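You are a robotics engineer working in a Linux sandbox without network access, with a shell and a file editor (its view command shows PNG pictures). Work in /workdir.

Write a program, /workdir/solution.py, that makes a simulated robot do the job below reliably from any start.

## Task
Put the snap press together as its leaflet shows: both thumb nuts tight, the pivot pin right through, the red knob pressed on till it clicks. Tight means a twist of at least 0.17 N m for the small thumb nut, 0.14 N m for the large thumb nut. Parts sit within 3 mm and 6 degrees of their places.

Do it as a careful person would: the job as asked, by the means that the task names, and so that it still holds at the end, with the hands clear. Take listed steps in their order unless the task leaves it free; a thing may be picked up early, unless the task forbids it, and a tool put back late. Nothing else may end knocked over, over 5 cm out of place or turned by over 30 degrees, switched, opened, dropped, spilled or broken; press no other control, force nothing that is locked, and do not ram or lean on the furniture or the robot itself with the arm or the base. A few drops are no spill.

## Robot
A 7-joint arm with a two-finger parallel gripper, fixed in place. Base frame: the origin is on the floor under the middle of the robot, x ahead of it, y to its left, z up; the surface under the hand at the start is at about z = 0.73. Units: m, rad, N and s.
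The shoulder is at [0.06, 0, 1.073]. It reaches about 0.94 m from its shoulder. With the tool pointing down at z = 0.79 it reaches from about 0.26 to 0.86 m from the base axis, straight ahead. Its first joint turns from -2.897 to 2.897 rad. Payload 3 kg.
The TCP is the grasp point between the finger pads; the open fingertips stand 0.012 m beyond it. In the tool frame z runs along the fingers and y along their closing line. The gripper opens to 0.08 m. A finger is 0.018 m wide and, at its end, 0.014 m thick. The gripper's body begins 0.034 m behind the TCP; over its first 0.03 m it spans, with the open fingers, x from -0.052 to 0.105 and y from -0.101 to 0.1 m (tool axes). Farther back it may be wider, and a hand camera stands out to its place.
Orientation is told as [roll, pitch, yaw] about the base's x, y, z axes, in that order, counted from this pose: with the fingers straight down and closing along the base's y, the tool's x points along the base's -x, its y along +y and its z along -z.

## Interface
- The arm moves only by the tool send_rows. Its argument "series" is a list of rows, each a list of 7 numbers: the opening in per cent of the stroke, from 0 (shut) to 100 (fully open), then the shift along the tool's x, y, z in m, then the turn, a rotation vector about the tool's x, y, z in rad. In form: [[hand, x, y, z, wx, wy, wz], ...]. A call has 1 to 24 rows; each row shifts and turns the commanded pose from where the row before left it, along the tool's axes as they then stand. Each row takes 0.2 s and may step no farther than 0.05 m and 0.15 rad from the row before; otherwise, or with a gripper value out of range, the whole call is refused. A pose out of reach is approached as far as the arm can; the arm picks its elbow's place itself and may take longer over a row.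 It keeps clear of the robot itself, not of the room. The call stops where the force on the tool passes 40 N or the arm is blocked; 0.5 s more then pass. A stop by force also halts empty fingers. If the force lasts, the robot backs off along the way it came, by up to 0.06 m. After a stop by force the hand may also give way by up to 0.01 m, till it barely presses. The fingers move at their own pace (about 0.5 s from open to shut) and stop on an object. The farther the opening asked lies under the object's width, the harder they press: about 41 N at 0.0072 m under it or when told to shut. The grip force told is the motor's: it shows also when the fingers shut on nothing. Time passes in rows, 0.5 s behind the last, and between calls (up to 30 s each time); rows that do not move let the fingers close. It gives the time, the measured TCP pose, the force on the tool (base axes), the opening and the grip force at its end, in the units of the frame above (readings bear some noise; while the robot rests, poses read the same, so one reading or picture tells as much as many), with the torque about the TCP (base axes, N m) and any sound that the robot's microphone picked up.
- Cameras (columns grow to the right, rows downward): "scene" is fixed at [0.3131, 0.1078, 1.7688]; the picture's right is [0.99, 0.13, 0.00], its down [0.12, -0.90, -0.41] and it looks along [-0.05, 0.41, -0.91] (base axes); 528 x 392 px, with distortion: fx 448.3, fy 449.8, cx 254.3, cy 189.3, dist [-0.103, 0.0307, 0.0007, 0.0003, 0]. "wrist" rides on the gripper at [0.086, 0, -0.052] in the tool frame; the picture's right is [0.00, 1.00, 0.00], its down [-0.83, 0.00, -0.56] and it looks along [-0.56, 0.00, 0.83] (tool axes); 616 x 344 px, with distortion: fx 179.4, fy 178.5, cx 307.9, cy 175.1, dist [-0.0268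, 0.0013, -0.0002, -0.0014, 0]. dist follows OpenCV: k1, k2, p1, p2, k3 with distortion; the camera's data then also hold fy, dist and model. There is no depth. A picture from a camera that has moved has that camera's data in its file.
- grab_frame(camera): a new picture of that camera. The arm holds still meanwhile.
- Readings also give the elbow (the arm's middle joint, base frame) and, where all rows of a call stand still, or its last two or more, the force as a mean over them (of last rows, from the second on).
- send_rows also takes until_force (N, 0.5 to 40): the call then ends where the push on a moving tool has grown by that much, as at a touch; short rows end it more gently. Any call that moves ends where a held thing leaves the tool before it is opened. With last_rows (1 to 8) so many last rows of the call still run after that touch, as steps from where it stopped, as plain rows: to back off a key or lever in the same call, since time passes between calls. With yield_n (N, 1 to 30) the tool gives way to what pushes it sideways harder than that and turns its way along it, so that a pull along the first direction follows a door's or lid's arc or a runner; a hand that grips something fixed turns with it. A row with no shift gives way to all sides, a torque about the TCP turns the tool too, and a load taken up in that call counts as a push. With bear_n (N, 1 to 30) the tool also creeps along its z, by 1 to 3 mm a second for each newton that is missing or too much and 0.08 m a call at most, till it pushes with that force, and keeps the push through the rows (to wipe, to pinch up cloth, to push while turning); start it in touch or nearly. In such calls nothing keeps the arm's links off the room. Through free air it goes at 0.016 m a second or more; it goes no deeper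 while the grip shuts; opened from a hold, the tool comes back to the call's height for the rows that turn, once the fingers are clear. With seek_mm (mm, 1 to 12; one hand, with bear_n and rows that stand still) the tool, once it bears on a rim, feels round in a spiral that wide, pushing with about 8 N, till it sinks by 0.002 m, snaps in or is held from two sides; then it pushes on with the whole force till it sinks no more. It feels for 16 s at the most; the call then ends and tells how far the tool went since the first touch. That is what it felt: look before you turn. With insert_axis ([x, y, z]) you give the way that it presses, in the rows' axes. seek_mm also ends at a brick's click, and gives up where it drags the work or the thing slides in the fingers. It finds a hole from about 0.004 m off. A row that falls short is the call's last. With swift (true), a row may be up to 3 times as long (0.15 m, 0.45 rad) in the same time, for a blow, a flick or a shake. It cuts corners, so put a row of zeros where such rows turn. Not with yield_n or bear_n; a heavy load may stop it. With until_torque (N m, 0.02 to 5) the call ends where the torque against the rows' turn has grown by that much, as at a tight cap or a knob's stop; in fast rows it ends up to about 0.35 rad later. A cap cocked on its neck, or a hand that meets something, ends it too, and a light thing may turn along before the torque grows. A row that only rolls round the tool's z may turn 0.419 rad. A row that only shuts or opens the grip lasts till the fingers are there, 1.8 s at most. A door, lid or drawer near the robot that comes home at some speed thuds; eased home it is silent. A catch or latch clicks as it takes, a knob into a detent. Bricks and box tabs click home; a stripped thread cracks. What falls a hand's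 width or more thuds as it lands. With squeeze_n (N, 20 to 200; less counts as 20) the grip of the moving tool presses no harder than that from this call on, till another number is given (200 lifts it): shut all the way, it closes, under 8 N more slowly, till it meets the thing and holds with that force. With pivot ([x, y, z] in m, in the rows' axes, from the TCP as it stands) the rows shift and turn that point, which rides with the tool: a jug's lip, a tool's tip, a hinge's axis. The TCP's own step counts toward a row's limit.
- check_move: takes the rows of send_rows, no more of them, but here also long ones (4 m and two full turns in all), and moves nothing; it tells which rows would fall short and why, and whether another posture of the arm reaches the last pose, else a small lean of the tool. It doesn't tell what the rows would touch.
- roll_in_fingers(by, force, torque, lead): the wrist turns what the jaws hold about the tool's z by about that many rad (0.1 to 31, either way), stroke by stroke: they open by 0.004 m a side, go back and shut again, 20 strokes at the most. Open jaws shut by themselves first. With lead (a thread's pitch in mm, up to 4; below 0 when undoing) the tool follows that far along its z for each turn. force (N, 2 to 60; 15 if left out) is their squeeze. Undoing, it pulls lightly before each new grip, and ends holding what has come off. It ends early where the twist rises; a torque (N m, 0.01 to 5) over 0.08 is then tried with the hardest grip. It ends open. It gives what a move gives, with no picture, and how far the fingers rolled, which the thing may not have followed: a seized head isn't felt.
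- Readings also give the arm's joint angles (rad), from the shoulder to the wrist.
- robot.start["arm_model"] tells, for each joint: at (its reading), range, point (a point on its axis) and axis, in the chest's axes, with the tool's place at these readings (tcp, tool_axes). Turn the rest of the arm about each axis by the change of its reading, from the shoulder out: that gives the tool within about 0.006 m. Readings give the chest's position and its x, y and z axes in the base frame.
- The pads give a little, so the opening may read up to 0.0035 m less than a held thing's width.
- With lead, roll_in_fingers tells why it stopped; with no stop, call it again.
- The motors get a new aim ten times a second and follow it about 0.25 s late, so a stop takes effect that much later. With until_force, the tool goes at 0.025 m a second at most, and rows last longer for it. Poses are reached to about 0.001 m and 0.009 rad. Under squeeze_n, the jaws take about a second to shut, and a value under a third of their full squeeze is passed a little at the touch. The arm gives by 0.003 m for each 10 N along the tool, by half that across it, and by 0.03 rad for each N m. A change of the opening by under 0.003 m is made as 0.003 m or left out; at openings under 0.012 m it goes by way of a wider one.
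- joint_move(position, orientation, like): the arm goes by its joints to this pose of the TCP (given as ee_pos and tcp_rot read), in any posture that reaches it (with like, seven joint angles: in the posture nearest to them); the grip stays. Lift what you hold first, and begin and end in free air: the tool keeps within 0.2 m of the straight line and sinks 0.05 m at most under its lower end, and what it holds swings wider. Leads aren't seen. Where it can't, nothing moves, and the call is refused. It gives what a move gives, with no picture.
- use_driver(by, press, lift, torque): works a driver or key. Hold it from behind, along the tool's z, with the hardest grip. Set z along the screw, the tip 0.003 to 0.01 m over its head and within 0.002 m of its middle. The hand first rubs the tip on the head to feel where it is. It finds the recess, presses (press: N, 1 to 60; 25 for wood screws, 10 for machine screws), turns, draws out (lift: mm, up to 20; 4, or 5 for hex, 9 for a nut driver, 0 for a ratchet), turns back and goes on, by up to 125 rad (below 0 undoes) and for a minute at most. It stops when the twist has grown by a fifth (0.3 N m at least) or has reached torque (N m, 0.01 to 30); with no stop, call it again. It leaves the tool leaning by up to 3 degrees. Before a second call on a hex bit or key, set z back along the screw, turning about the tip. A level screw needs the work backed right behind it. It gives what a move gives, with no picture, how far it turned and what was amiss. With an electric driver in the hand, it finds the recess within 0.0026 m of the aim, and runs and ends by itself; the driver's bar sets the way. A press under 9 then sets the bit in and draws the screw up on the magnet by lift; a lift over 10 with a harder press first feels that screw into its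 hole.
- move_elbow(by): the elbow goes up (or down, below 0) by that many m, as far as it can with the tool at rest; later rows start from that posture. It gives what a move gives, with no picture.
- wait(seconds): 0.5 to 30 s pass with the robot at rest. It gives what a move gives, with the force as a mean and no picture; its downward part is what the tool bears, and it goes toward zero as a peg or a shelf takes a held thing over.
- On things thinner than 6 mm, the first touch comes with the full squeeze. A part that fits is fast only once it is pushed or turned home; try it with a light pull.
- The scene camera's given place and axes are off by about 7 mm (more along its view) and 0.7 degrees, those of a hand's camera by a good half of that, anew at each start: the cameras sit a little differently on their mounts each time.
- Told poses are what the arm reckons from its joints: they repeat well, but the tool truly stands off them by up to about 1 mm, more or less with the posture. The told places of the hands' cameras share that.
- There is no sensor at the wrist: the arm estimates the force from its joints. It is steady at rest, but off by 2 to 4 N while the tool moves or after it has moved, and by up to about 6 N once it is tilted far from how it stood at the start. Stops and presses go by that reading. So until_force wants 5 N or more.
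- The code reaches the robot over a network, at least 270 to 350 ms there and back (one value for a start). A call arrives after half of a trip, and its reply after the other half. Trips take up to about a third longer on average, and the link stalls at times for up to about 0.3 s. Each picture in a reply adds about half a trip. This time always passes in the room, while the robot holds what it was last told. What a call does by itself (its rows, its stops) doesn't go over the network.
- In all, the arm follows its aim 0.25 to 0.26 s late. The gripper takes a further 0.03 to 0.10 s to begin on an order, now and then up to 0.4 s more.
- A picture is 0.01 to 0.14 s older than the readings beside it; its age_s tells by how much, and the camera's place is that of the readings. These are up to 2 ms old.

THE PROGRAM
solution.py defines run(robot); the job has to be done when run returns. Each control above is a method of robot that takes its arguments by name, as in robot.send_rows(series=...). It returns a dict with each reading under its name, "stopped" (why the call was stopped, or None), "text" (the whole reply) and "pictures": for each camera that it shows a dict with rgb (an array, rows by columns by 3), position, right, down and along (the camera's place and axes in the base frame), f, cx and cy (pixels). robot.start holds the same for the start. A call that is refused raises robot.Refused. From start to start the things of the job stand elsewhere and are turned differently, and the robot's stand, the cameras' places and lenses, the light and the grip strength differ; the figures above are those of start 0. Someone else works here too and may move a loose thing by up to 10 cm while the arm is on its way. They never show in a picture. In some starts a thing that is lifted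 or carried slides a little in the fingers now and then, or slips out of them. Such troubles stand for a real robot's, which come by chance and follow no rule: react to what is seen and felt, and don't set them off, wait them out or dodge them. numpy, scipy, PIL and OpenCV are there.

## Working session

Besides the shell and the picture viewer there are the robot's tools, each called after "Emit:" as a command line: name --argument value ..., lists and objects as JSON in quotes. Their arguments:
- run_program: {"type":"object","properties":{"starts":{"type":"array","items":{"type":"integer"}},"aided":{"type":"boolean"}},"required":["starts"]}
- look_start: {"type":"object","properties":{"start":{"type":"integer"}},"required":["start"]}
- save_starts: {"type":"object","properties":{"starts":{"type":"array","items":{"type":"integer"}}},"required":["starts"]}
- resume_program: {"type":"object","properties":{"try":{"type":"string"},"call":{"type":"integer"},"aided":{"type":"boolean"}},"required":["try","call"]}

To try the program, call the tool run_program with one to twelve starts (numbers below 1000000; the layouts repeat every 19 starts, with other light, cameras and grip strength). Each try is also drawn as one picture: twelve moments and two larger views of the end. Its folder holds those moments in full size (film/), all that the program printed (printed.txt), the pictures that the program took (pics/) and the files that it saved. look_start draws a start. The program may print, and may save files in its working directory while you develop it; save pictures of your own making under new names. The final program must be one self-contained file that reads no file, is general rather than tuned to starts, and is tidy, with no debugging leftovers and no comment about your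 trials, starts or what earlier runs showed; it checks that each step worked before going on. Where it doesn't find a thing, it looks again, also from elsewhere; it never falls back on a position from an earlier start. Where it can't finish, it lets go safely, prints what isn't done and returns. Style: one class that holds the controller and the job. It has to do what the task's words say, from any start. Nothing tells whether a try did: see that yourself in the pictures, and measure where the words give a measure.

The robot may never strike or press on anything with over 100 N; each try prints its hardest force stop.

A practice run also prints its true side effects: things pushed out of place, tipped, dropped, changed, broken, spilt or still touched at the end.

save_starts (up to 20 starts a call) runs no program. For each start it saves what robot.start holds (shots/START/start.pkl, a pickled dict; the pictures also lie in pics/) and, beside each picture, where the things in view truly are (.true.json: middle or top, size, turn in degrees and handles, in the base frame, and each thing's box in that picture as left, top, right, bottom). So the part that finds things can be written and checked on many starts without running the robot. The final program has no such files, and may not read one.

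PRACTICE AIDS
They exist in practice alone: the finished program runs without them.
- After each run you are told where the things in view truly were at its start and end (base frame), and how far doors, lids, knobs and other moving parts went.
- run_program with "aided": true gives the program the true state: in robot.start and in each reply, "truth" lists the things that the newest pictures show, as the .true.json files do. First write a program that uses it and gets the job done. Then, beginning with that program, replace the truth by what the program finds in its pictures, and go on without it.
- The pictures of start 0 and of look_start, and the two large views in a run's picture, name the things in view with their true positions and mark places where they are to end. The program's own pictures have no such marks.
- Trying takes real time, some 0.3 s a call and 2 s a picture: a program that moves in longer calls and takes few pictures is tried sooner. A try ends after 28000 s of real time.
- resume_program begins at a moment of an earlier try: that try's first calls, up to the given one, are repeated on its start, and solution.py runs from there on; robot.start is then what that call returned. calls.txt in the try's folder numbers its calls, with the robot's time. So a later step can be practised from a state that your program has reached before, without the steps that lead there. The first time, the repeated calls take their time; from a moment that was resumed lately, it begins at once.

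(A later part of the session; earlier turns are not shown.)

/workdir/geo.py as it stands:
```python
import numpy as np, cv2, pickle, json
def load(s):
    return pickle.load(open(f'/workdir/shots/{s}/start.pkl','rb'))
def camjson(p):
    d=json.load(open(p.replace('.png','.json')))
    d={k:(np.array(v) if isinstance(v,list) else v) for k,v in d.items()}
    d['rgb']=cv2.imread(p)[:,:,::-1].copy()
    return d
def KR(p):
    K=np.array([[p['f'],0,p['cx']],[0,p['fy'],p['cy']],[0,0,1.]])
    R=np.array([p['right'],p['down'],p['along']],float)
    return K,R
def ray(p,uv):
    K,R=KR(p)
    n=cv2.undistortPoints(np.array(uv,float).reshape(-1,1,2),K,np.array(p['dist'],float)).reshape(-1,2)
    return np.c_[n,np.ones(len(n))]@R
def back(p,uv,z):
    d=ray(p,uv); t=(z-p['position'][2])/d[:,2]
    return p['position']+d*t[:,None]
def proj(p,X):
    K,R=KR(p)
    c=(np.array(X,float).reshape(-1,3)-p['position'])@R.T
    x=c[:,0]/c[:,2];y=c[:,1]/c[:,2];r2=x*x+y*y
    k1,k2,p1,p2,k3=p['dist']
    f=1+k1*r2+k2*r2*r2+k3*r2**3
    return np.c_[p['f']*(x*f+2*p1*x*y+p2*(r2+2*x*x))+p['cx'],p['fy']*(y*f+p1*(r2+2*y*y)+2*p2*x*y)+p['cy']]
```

Emit:
run_program --starts '[9]' --aided true

```text
start 9: the program ran to its end; ended at 158 s after 103 calls; force stops 0; side effects: none; picture: runs/005_start9/film.png
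truly, at the start (base frame, m): die holder middle [0.584, 0.124, 0.74], turned -28.0 degrees; lower die middle [0.447, -0.081, 0.741], turned -179.0 degrees; hem guide middle [0.704, 0.213, 0.743], turned 6.0 degrees; press head middle [0.75, 0.322, 0.774], turned -8.0 degrees; return spring middle [0.546, 0.029, 0.743], turned -118.0 degrees; press ram middle [0.558, -0.031, 0.772], turned -149.0 degrees; press lever middle [0.661, -0.116, 0.745], turned 2.0 degrees; pivot pin middle [0.603, -0.284, 0.76], turned -129.0 degrees; small thumb nut middle [0.502, 0.053, 0.739], turned -176.0 degrees; large thumb nut middle [0.51, -0.104, 0.739], turned 160.0 degrees; palm knob middle [0.378, -0.101, 0.743], turned -39.0 degrees
truly, at the end (base frame, m): die holder middle [0.584, 0.124, 0.74], turned -28.0 degrees; hem guide middle [0.704, 0.213, 0.743], turned 6.0 degrees; press head middle [0.75, 0.322, 0.774], turned -8.0 degrees; press lever middle [0.661, -0.116, 0.745], turned 2.0 degrees; pivot pin middle [0.603, -0.284, 0.76], turned -129.0 degrees; large thumb nut middle [0.51, -0.104, 0.739], turned 160.0 degrees; palm knob middle [0.378, -0.101, 0.743], turned -39.0 degrees
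8, -1.5] t 27.7 None []
go [0.7   0.04  0.885] err [-0.2  1.1  0.4] rot [-0.002 -0.    -0.001] F [0.1, -0.6, -0.7] t 31.5 None []
go [0.74 0.32 0.85] err [ 0.2  0.4 -0.2] rot [ 0.005 -0.009  0.   ] F [0.3, 1.0, -0.5] t 37.4 None []
go [0.73 0.33 0.85] err [-0.1 -0.7  0.8] rot [-0.0025 -0.0026 -0.004 ] F [0.2, 0.1, 0.9] t 43.5 None []
go [0.72 0.3  0.85] err [ 1.  -0.3  0.4] rot [-0.002   0.0001 -0.001 ] F [-0.2, 0.0, 0.6] t 51.8 None []
go [0.7   0.215 0.84 ] err [0.1 0.3 0.4] rot [ 0.003 -0.    -0.002] F [0.2, -0.3, 0.5] t 57.9 None []
go [ 0.447 -0.081  0.775] err [ 1.  -1.4  0.8] rot [-0.003  0.005 -0.003] F [0.1, -0.2, -0.2] t 63.6 None []
go [ 0.378 -0.101  0.775] err [-0.9 -0.2  0.6] rot [0.005 0.002 0.005] F [0.3, -1.3, -0.1] t 68.2 None []
go [ 0.378 -0.101  0.775] err [-0.3  0.2 -0.3] rot [-0.0018  0.002  -0.0008] F [-1.4, 0.6, -1.4] t 75.4 None []
go [ 0.5  -0.12  0.79] err [ 0.   0.8 -0.2] rot [ 0.0044 -0.0005  0.    ] F [-1.2, -0.7, 0.3] t 81.7 None []
go [0.51 0.06 0.79] err [-0.5  0.2 -0.1] rot [ 0.0027  0.0064 -0.001 ] F [1.2, -1.0, -0.8] t 87.8 None []
go [0.575 0.124 0.79 ] err [-0.2  0.4 -0.4] rot [0.0053 0.0012 0.002 ] F [-0.8, -1.4, 0.9] t 93.6 None []
go [ 0.56 -0.03  0.84] err [ 0.2  0.3 -0.3] rot [-0.009  0.002  0.007] F [0.7, 0.3, -1.1] t 98.8 None []
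go [ 0.66  -0.13   0.785] err [-0.5  0.4 -0.3] rot [-0.0069 -0.0022  0.    ] F [-0.5, 0.3, -0.6] t 105.2 None []
go [ 0.66  -0.12   0.785] err [ 0.4  0.4 -0.2] rot [ 0.0039  0.002  -0.0023] F [-1.0, 0.5, -0.5] t 110.0 None []
go [ 0.65 -0.16  0.8 ] err [ 0.8 -0.1 -0.4] rot [-0.004 -0.     0.002] F [-0.8, 0.6, 1.0] t 116.6 None []
go [ 0.603 -0.284  0.8  ] err [ 0.4 -0.5  0.3] rot [-0.004  0.004  0.   ] F [0.2, 0.5, 0.1] t 121.4 None []
go [ 0.603 -0.284  0.8  ] err [ 0.6 -0.5 -0.1] rot [-0.0019 -0.0023 -0.004 ] F [-0.6, 0.7, 0.5] t 126.9 None []
go [ 0.603 -0.284  0.8  ] err [ 0.4  0.5 -1.2] rot [0.    0.    0.001] F [-0.5, 3.0, -0.6] t 133.7 None []
go [ 0.603 -0.284  0.8  ] err [-0.6 -0.5  0. ] rot [ 0.0013  0.0015 -0.006 ] F [0.2, 0.7, -0.3] t 142.4 None []
go [ 0.55 -0.2   1.  ] err [ 0.   0.1 -0.1] rot [ 0.002 -0.007 -0.005] F [0.7, 0.5, -0.8] t 147.2 None []
go [ 0.55 -0.15  1.3 ] err [ 0.6  0.8 -0.4] rot [-0.003  0.002  0.004] F [-0.1, -0.9, -0.7] t 149.7 None []
go [ 0.55 -0.15  1.3 ] err [ 0.9 -1.1  0.5] rot [ 0.0006  0.0029 -0.    ] F [-3.1, 3.9, -2.3] t 153.3 None []
go [ 0.55 -0.15  1.3 ] err [-0.9  0.7 -0.3] rot [-0.0008 -0.001   0.0002] F [-2.0, 4.8, 0.0] t 157.0 None []
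```

```bash
cd /workdir; cat > show.py <<'E'
import sys,glob,cv2,numpy as np
def grid(ims,nc):
    h=max(i.shape[0] for i in ims);w=max(i.shape[1] for i in ims)
    ims=[cv2.copyMakeBorder(i,0,h-i.shape[0],0,w-i.shape[1],0) for i in ims]
    while len(ims)%nc: ims.append(ims[0]*0)
    return np.vstack([np.hstack(ims[i:i+nc]) for i in range(0,len(ims),nc)])
def lab(im,t):
    im=np.ascontiguousarray(im); cv2.putText(im,str(t),(4,16),0,0.55,(0,255,255),2); return im
def crop(f,box=None,s=2,g=1.0):
    im=cv2.imread(f)
    if box: im=im[box[1]:box[3],box[0]:box[2]]
    im=np.clip(im*float(g),0,255).astype(np.uint8)
    return lab(cv2.resize(im,None,fx=s,fy=s,interpolation=cv2.INTER_CUBIC),f.split('/')[-1][:3])
E
python3 - <<'E'
from show import *
fs=sorted(glob.glob('runs/005_start9/pics/*_wrist.png'))[1:]
print(fs)
cv2.imwrite('v/a.png',grid([crop(f,(150,0,470,260),1.7,1.3) for f in fs[:9]],3))
cv2.imwrite('v/b.png',grid([crop(f,(190,40,430,240),1.7,1.3) for f in fs[9:]],4))
E
```

```text
['runs/005_start9/pics/005_wrist.png', 'runs/005_start9/pics/009_wrist.png', 'runs/005_start9/pics/014_wrist.png', 'runs/005_start9/pics/019_wrist.png', 'runs/005_start9/pics/024_wrist.png', 'runs/005_start9/pics/028_wrist.png', 'runs/005_start9/pics/034_wrist.png', 'runs/005_start9/pics/039_wrist.png', 'runs/005_start9/pics/044_wrist.png', 'runs/005_start9/pics/049_wrist.png', 'runs/005_start9/pics/054_wrist.png', 'runs/005_start9/pics/059_wrist.png', 'runs/005_start9/pics/064_wrist.png', 'runs/005_start9/pics/069_wrist.png', 'runs/005_start9/pics/074_wrist.png', 'runs/005_start9/pics/079_wrist.png', 'runs/005_start9/pics/084_wrist.png', 'runs/005_start9/pics/089_wrist.png', 'runs/005_start9/pics/094_wrist.png', 'runs/005_start9/pics/099_wrist.png', 'runs/005_start9/pics/103_wrist.png',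 'runs/005_start9/pics/108_wrist.png', 'runs/005_start9/pics/113_wrist.png', 'runs/005_start9/pics/118_wrist.png']
```

View /workdir/v/a.png

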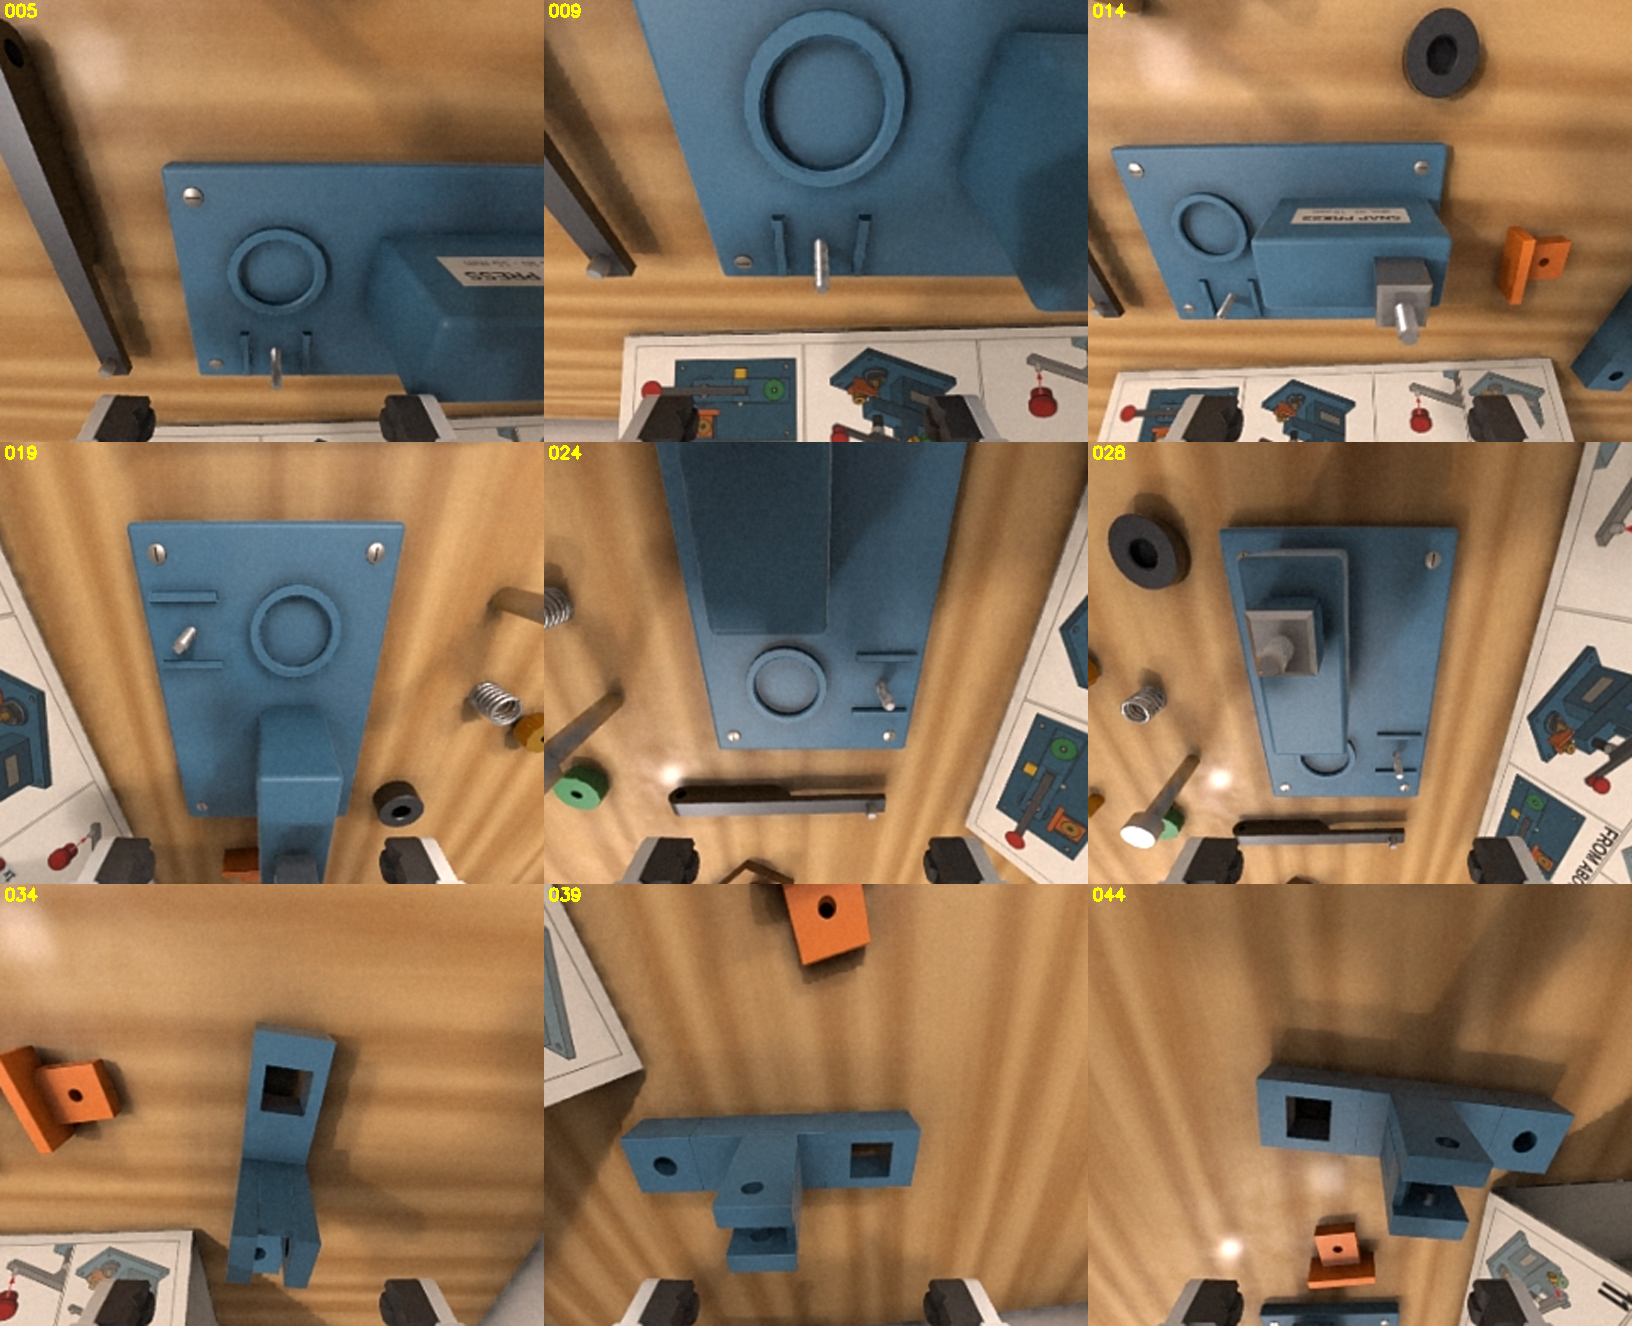

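View /workdir/v/b.png

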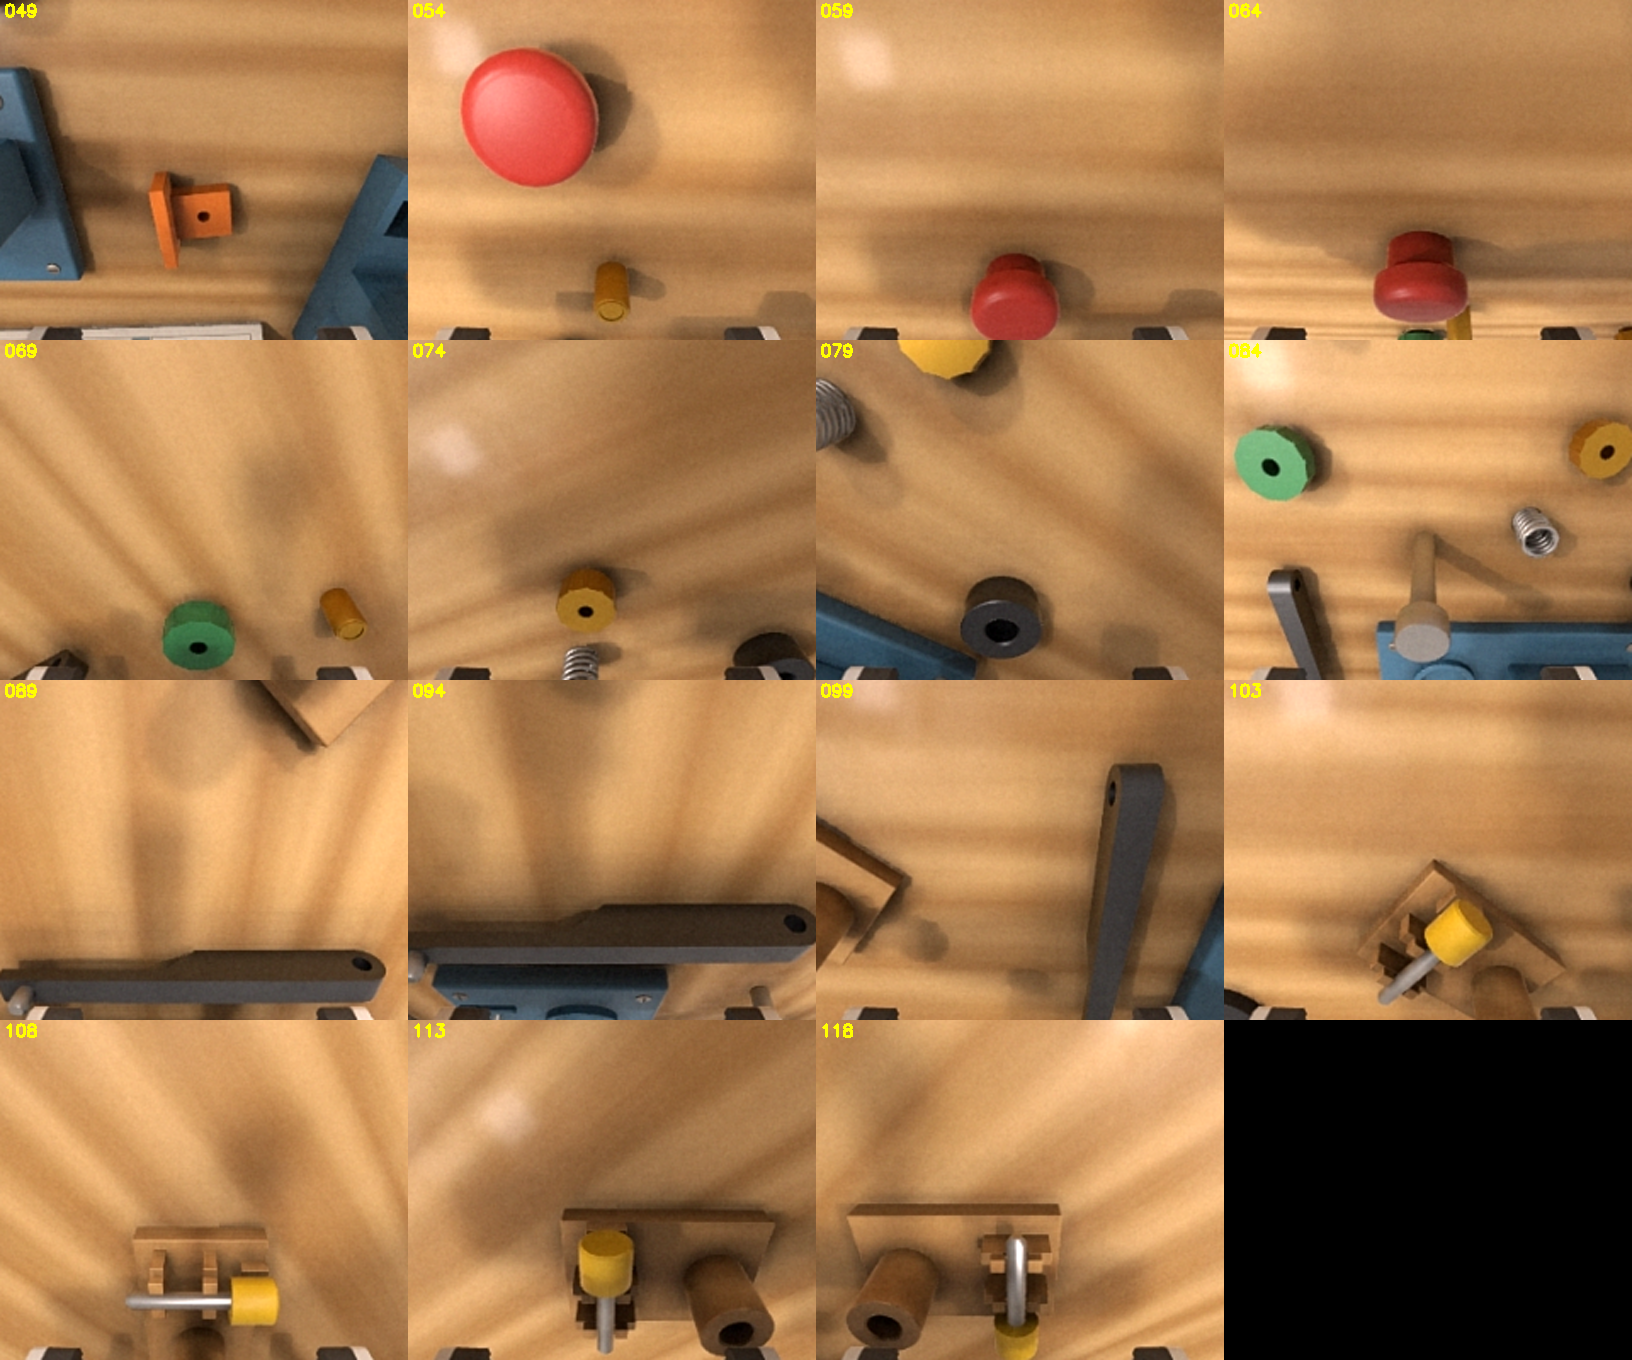

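```bash
cd /workdir; python3 - <<'E'
from show import *
fs=sorted(glob.glob('runs/005_start9/pics/*_scene.png'))[1:]
cv2.imwrite('v/a.png',grid([crop(f,None,1.5,1.0) for f in fs],2))
E
```

```text
(no output)
```

View /workdir/v/a.png

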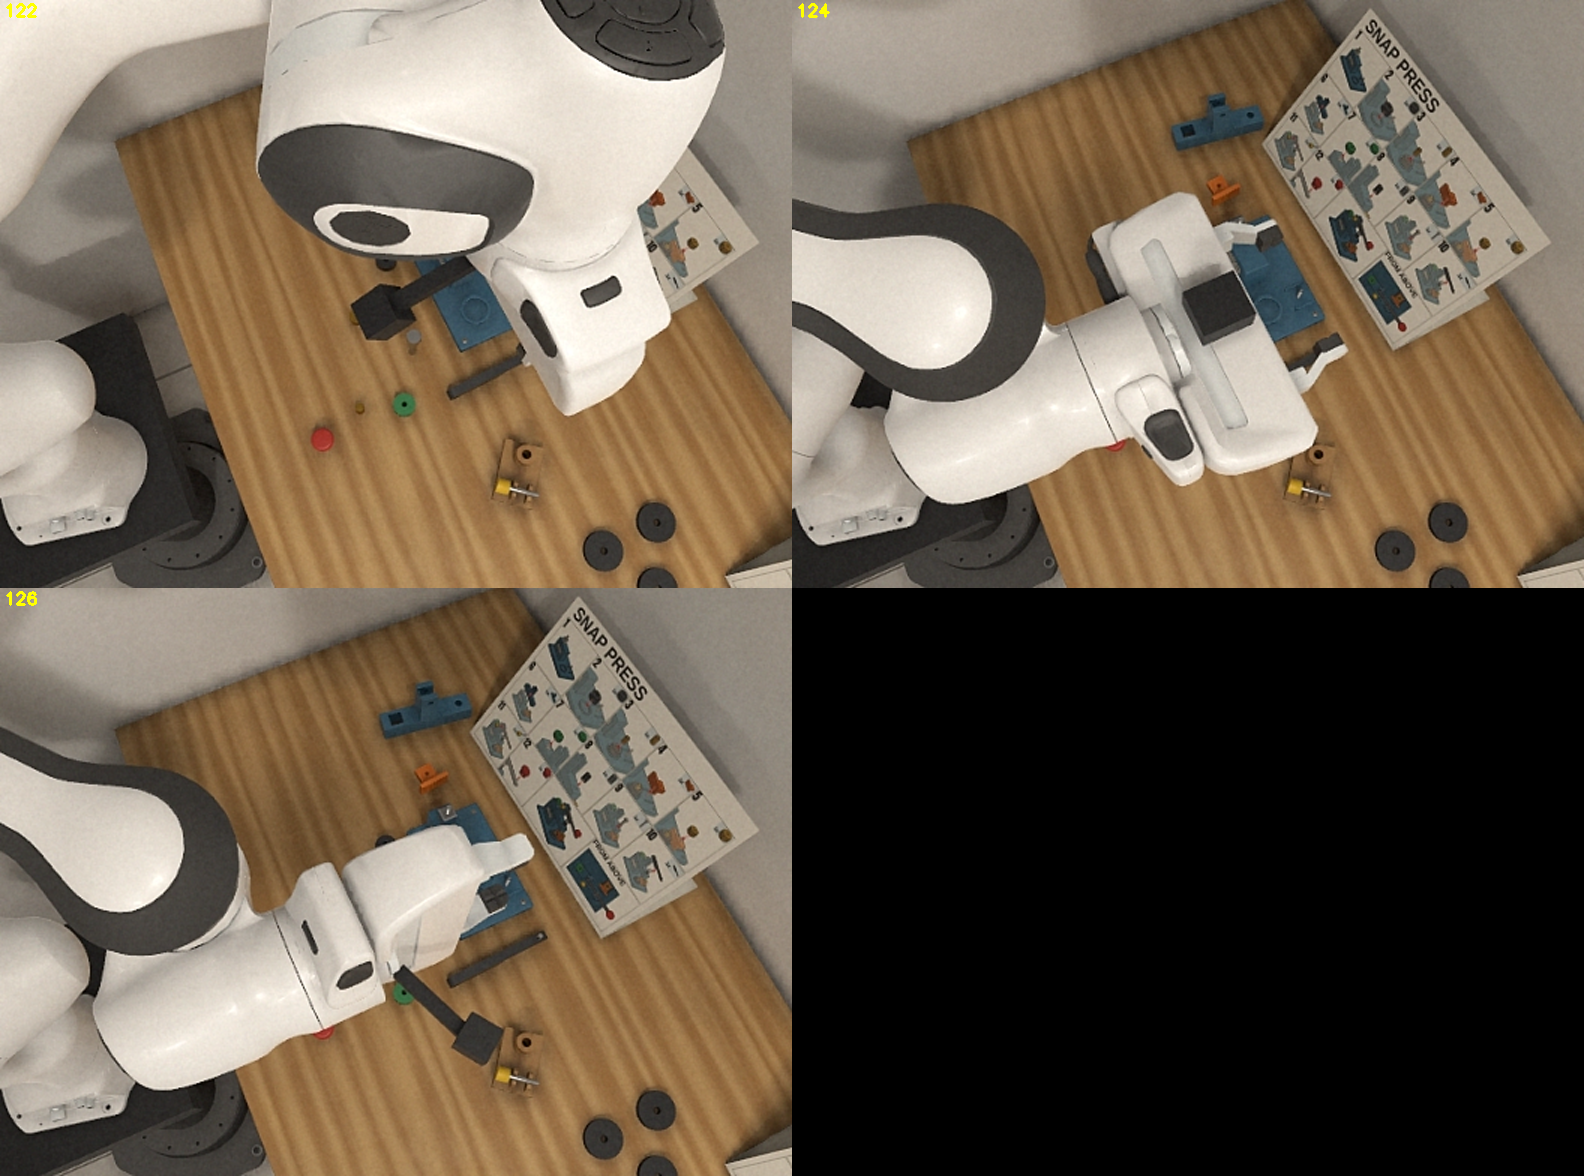

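```bash
cd /workdir; cat > top.py <<'E'
from geo import *
from show import *
def plane(p,o,u,v,w,h,s=4000,g=1.3,tick=0.01):
    o,u,v=map(lambda a:np.array(a,float),(o,u,v))
    A,B=np.meshgrid(np.arange(int(w*s))/s-w/2,h/2-np.arange(int(h*s))/s)
    X=o+A[...,None]*u+B[...,None]*v
    uv=proj(p,X.reshape(-1,3)).reshape(*A.shape,2).astype(np.float32)
    im=cv2.remap(p['rgb'],uv[...,0],uv[...,1],cv2.INTER_CUBIC)
    im=np.ascontiguousarray(np.clip(im.astype(float)*g,0,255).astype(np.uint8)[:,:,::-1])
    for a in np.arange(-30,31)*tick:
        for b in np.arange(-30,31)*tick:
            c=(int(round((a+w/2)*s)),int(round((h/2-b)*s)))
            cv2.circle(im,c,2 if abs(a)<1e-9 or abs(b)<1e-9 else 1,(0,0,255) if abs(a)<1e-9 or abs(b)<1e-9 else (255,255,255),-1)
    return im
def P5(n): return camjson(f'runs/005_start9/pics/{n:03d}_wrist.png')
E
python3 - <<'E'
from top import *
cv2.imwrite('v/a.png',grid([plane(P5(n),[0.697,0.025,0.744],[0,-1,0],[1,0,0],0.22,0.15,3600) for n in (5,14,19,28)],2))
E
```

```text
(no output)
```

View /workdir/v/a.png

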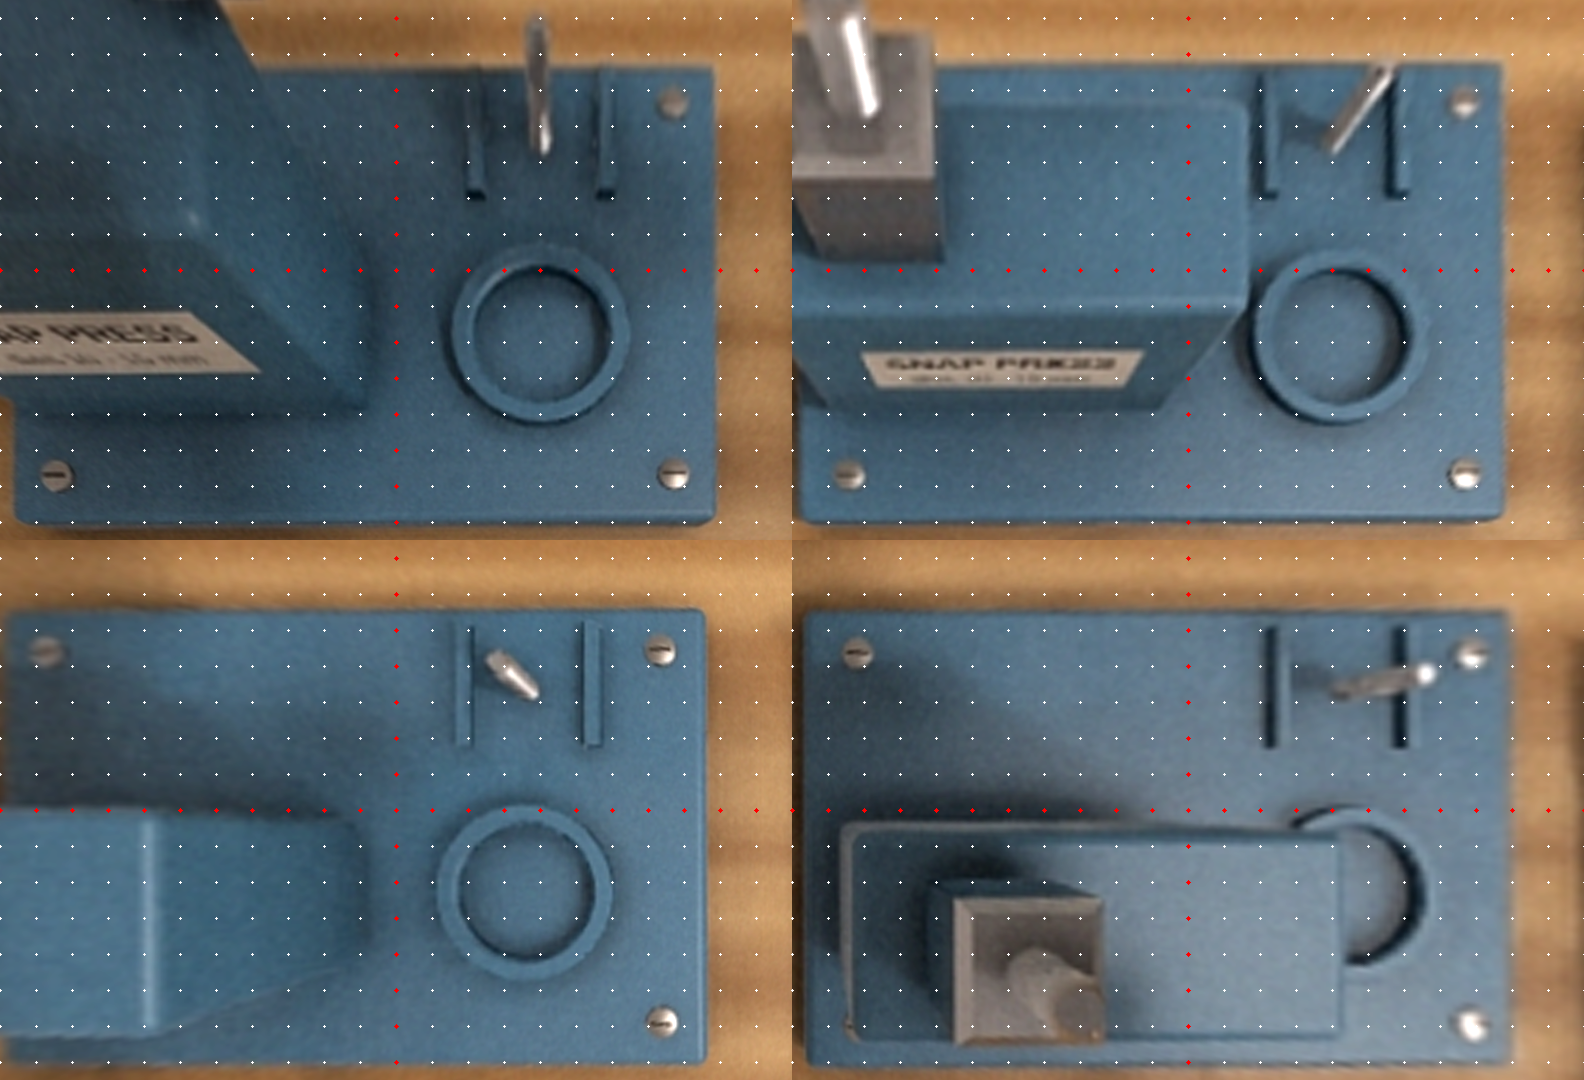

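```bash
cd /workdir; cat > eng.py <<'E'
import numpy as np, cv2
from scipy.spatial import ConvexHull
from scipy.spatial.transform import Rotation as Rot
MM=0.001
def pose(xyz=(0,0,0),rv=(0,0,0)):
    T=np.eye(4);T[:3,:3]=Rot.from_rotvec(rv).as_matrix();T[:3,3]=xyz;return T
def flat(x,y,z,yaw=0): return pose((x,y,z),(0,0,yaw))
def inv(T):
    I=np.eye(4);I[:3,:3]=T[:3,:3].T;I[:3,3]=-T[:3,:3].T@T[:3,3];return I
def app(T,P): return np.asarray(P)@T[:3,:3].T+T[:3,3]
def box(x,y,z): return np.array([(a,b,c) for a in x for b in y for c in z],float)
def rbox(x,y,z,r):
    out=[]
    for sx,a in zip((1,-1),x):
        for sy,b in zip((1,-1),y):
            for sz,c in zip((1,-1),z):
                cen=np.array([a+sx*r,b+sy*r,c+sz*r])
                for d in [(1,0,0),(0,1,0),(0,0,1),(1,1,0),(1,0,1),(0,1,1),(1,1,1)]:
                    d=-np.array(d)*[sx,sy,sz];out.append(cen+r*d/np.linalg.norm(d))
    return np.array(out)
def circle(r,z,at=(0,0),n=32):
    a=np.arange(n)*2*np.pi/n
    return np.c_[at[0]+r*np.cos(a),at[1]+r*np.sin(a),np.full(n,z)]
def lathe(profile,at=(0,0),n=32): return np.vstack([circle(r,z,at,n) for r,z in profile])
def rect(x,y,z): return np.array([(x[0],y[0],z),(x[1],y[0],z),(x[1],y[1],z),(x[0],y[1],z)],float)
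def along_y(P): return P[:,[0,2,1]]
class Shape:
    def __init__(s,solids,rims=(),step=2.0,smooth=0.64):
        s.planes=[];s.verts=[];E=[]
        for k,pts in enumerate(solids):
            h=ConvexHull(pts);eq=h.equations
            s.planes.append(np.unique(eq.round(5),axis=0)*[1,1,1,MM]);s.verts.append(pts[h.vertices]*MM)
            for i,(tri,nb) in enumerate(zip(h.simplices,h.neighbors)):
                for c,j in enumerate(nb):
                    cos=eq[i,:3]@eq[j,:3]
                    if j>i and cos<0.99999:
                        a,b=pts[np.delete(tri,c)]
                        E.append((a,b,eq[i,:3],eq[j,:3],cos<smooth,k))
        for loop,n in rims:
            for a,b in zip(loop,np.roll(loop,1,0)): E.append((a,b,n,n,True,-1))
        rows=[]
        for a,b,n1,n2,sharp,k in E:
            L=np.linalg.norm(b-a);m=max(1,round(L/step))
            for f in (np.arange(m)+.5)/m: rows.append([*(a+f*(b-a))*MM,*(b-a)/L,*n1,*n2,sharp,k,L/m*MM])
        rows=np.array(rows)
        keep=np.ones(len(rows),bool)
        for k,pl in enumerate(s.planes):
            keep&=(rows[:,13]==k)|(rows[:,13]<0)|((rows[:,:3]@pl[:,:3].T+pl[:,3]).max(1)>1e-4)
        rows=rows[keep]
        s.p,s.t,s.n1,s.n2=(rows[:,i:i+3] for i in (0,3,6,9));s.sharp=rows[:,12]>0;s.len=rows[:,14]
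    def hides(s,eye,P):
        hid=np.zeros(len(P),bool)
        for pl in s.planes:
            a=pl[:,:3]@eye+pl[:,3]+1e-4;b=P@pl[:,:3].T+pl[:,3]+1e-4
            t=a/np.where(abs(a-b)<1e-12,1e-12,a-b)
            t0=np.where(a>b,t,0).max(1);t1=np.where(a<b,t,1).min(1)
            hid|=np.maximum(t0,0)<np.minimum(t1,1)
        return hid
    def outline(s,eye):
        v=eye-s.p;f1=(v*s.n1).sum(1)>0;f2=(v*s.n2).sum(1)>0
        i=np.flatnonzero((f1!=f2)|(s.sharp&f1&f2))
        return i[~s.hides(eye,s.p[i])]
CAM=np.eye(4)
class View:
    def __init__(s,p):
        s.rgb=p['rgb'];s.f=np.array([p['f'],p['fy']]);s.c=np.array([p['cx'],p['cy']]);s.dist=np.array(p['dist'],float)
        T=np.eye(4);T[:3,:3]=Rot.from_matrix(np.array([p['right'],p['down'],p['along']]).T).as_matrix();T[:3,3]=p['position'];s.told=T;s.T=T
        s.im=cv2.GaussianBlur(s.rgb.astype(np.float32),(0,0),0.6)
    def proj(s,P,T=None):
        c=app(inv(s.T if T is None else T),P)
        z=np.maximum(c[...,2],1e-3);x=c[...,0]/z;y=c[...,1]/z;r2=np.minimum(x*x+y*y,6)
        k1,k2,p1,p2,k3=s.dist;g=1+r2*(k1+r2*(k2+r2*k3))
        return np.stack([x*g+2*p1*x*y+p2*(r2+2*x*x),y*g+p1*(r2+2*y*y)+2*p2*x*y],-1)*s.f+s.c
    def inside(s,uv,m=3):
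        h,w=s.rgb.shape[:2];return (uv[...,0]>m)&(uv[...,0]<w-1-m)&(uv[...,1]>m)&(uv[...,1]<h-1-m)
    def edges(s,shape,T,others=()):
        i=shape.outline(app(inv(T),s.T[:3,3]));P=app(T,shape.p[i])
        uv=s.proj(P);ok=s.inside(uv)
        for o,To in others: ok&=~o.hides(app(inv(To),s.T[:3,3]),app(inv(To),P))
        i,P,uv=i[ok],P[ok],uv[ok]
        d=(s.proj(P+shape.t[i]@T[:3,:3].T*1e-4)-uv)/1e-4
        L=np.linalg.norm(d,axis=1)+1e-9
        return i,uv,np.c_[-d[:,1],d[:,0]]/L[:,None],L*shape.len[i]
    def profile(s,uv,n,r):
        o=np.arange(-r-.5,r+.51,.5);t=n[:,::-1]*[1,-1]
        pr=0
        for k in (-.7,0,.7):
            q=(uv[:,None]+o[None,:,None]*n[:,None]+k*t[:,None]).astype(np.float32)
            pr=pr+cv2.remap(s.im,q[...,0],q[...,1],cv2.INTER_CUBIC,borderMode=cv2.BORDER_REPLICATE)/3
        return o[1:-1],np.linalg.norm(pr[:,2:]-pr[:,:-2],axis=2)
    def measure(s,uv,n,r):
        o,g=s.profile(uv,n,r)
        pk=(g[:,1:-1]>g[:,:-2])&(g[:,1:-1]>=g[:,2:])
        sc=pk*g[:,1:-1]*np.exp(-0.5*(o[1:-1]/(0.7*r))**2)
        j=sc.argmax(1)+1;k=np.arange(len(j))
        a,b,c=g[k,j-1],g[k,j],g[k,j+1]
        off=o[j]+0.25*(a-c)/np.minimum(a-2*b+c,-1e-6)*pk.any(1)
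        return off,b*pk.any(1)
def overlay(v,items,s=4,m=12,g=1.3,boxuv=None):
    E=[v.edges(sh,T) for sh,T in items];uv=np.vstack([e[1] for e in E]);n=np.vstack([e[2] for e in E]);L=np.concatenate([e[3] for e in E])
    if not len(uv): return np.zeros((10,10,3),np.uint8)
    a=np.maximum(uv.min(0)-m,0).astype(int);b=(uv.max(0)+m).astype(int)
    im=np.clip(v.rgb[a[1]:b[1],a[0]:b[0],::-1]*g,0,255).astype(np.uint8)
    if s>20: s=s/max(im.shape[:2])
    im=cv2.resize(im,None,fx=s,fy=s,interpolation=cv2.INTER_CUBIC)
    for q in (uv-a+.5)*s-.5: cv2.circle(im,tuple(int(round(x*8)) for x in q),8,(0,255,0),-1,cv2.LINE_AA,3)
    return im
E
cat > tri.py <<'E'
from top import *
def tri(obs):
    A=np.zeros((3,3));b=np.zeros(3)
    for p,uv in obs:
        d=ray(p,[uv])[0];d/=np.linalg.norm(d);M=np.eye(3)-np.outer(d,d);A+=M;b+=M@p['position']
    return np.linalg.solve(A,b)
E
python3 - <<'E'
from top import *
cv2.imwrite('v/a.png',grid([plane(P5(14),[0.68,-0.013+0.06,0.80],[0,-1,0],[0,0,1],0.2,0.16,3900),plane(P5(14),[0.66,-0.013+0.06,0.80],[0,-1,0],[0,0,1],0.2,0.16,3900),
plane(P5(5),[0.733,-0.013,0.77],[0,-1,0],[0,0,1],0.2,0.1,3900),plane(P5(89),[0.661,-0.123,0.75],[1,0.035,0],[0,0,1],0.2,0.1,3900)],2))
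E
```

```text
(no output)
```

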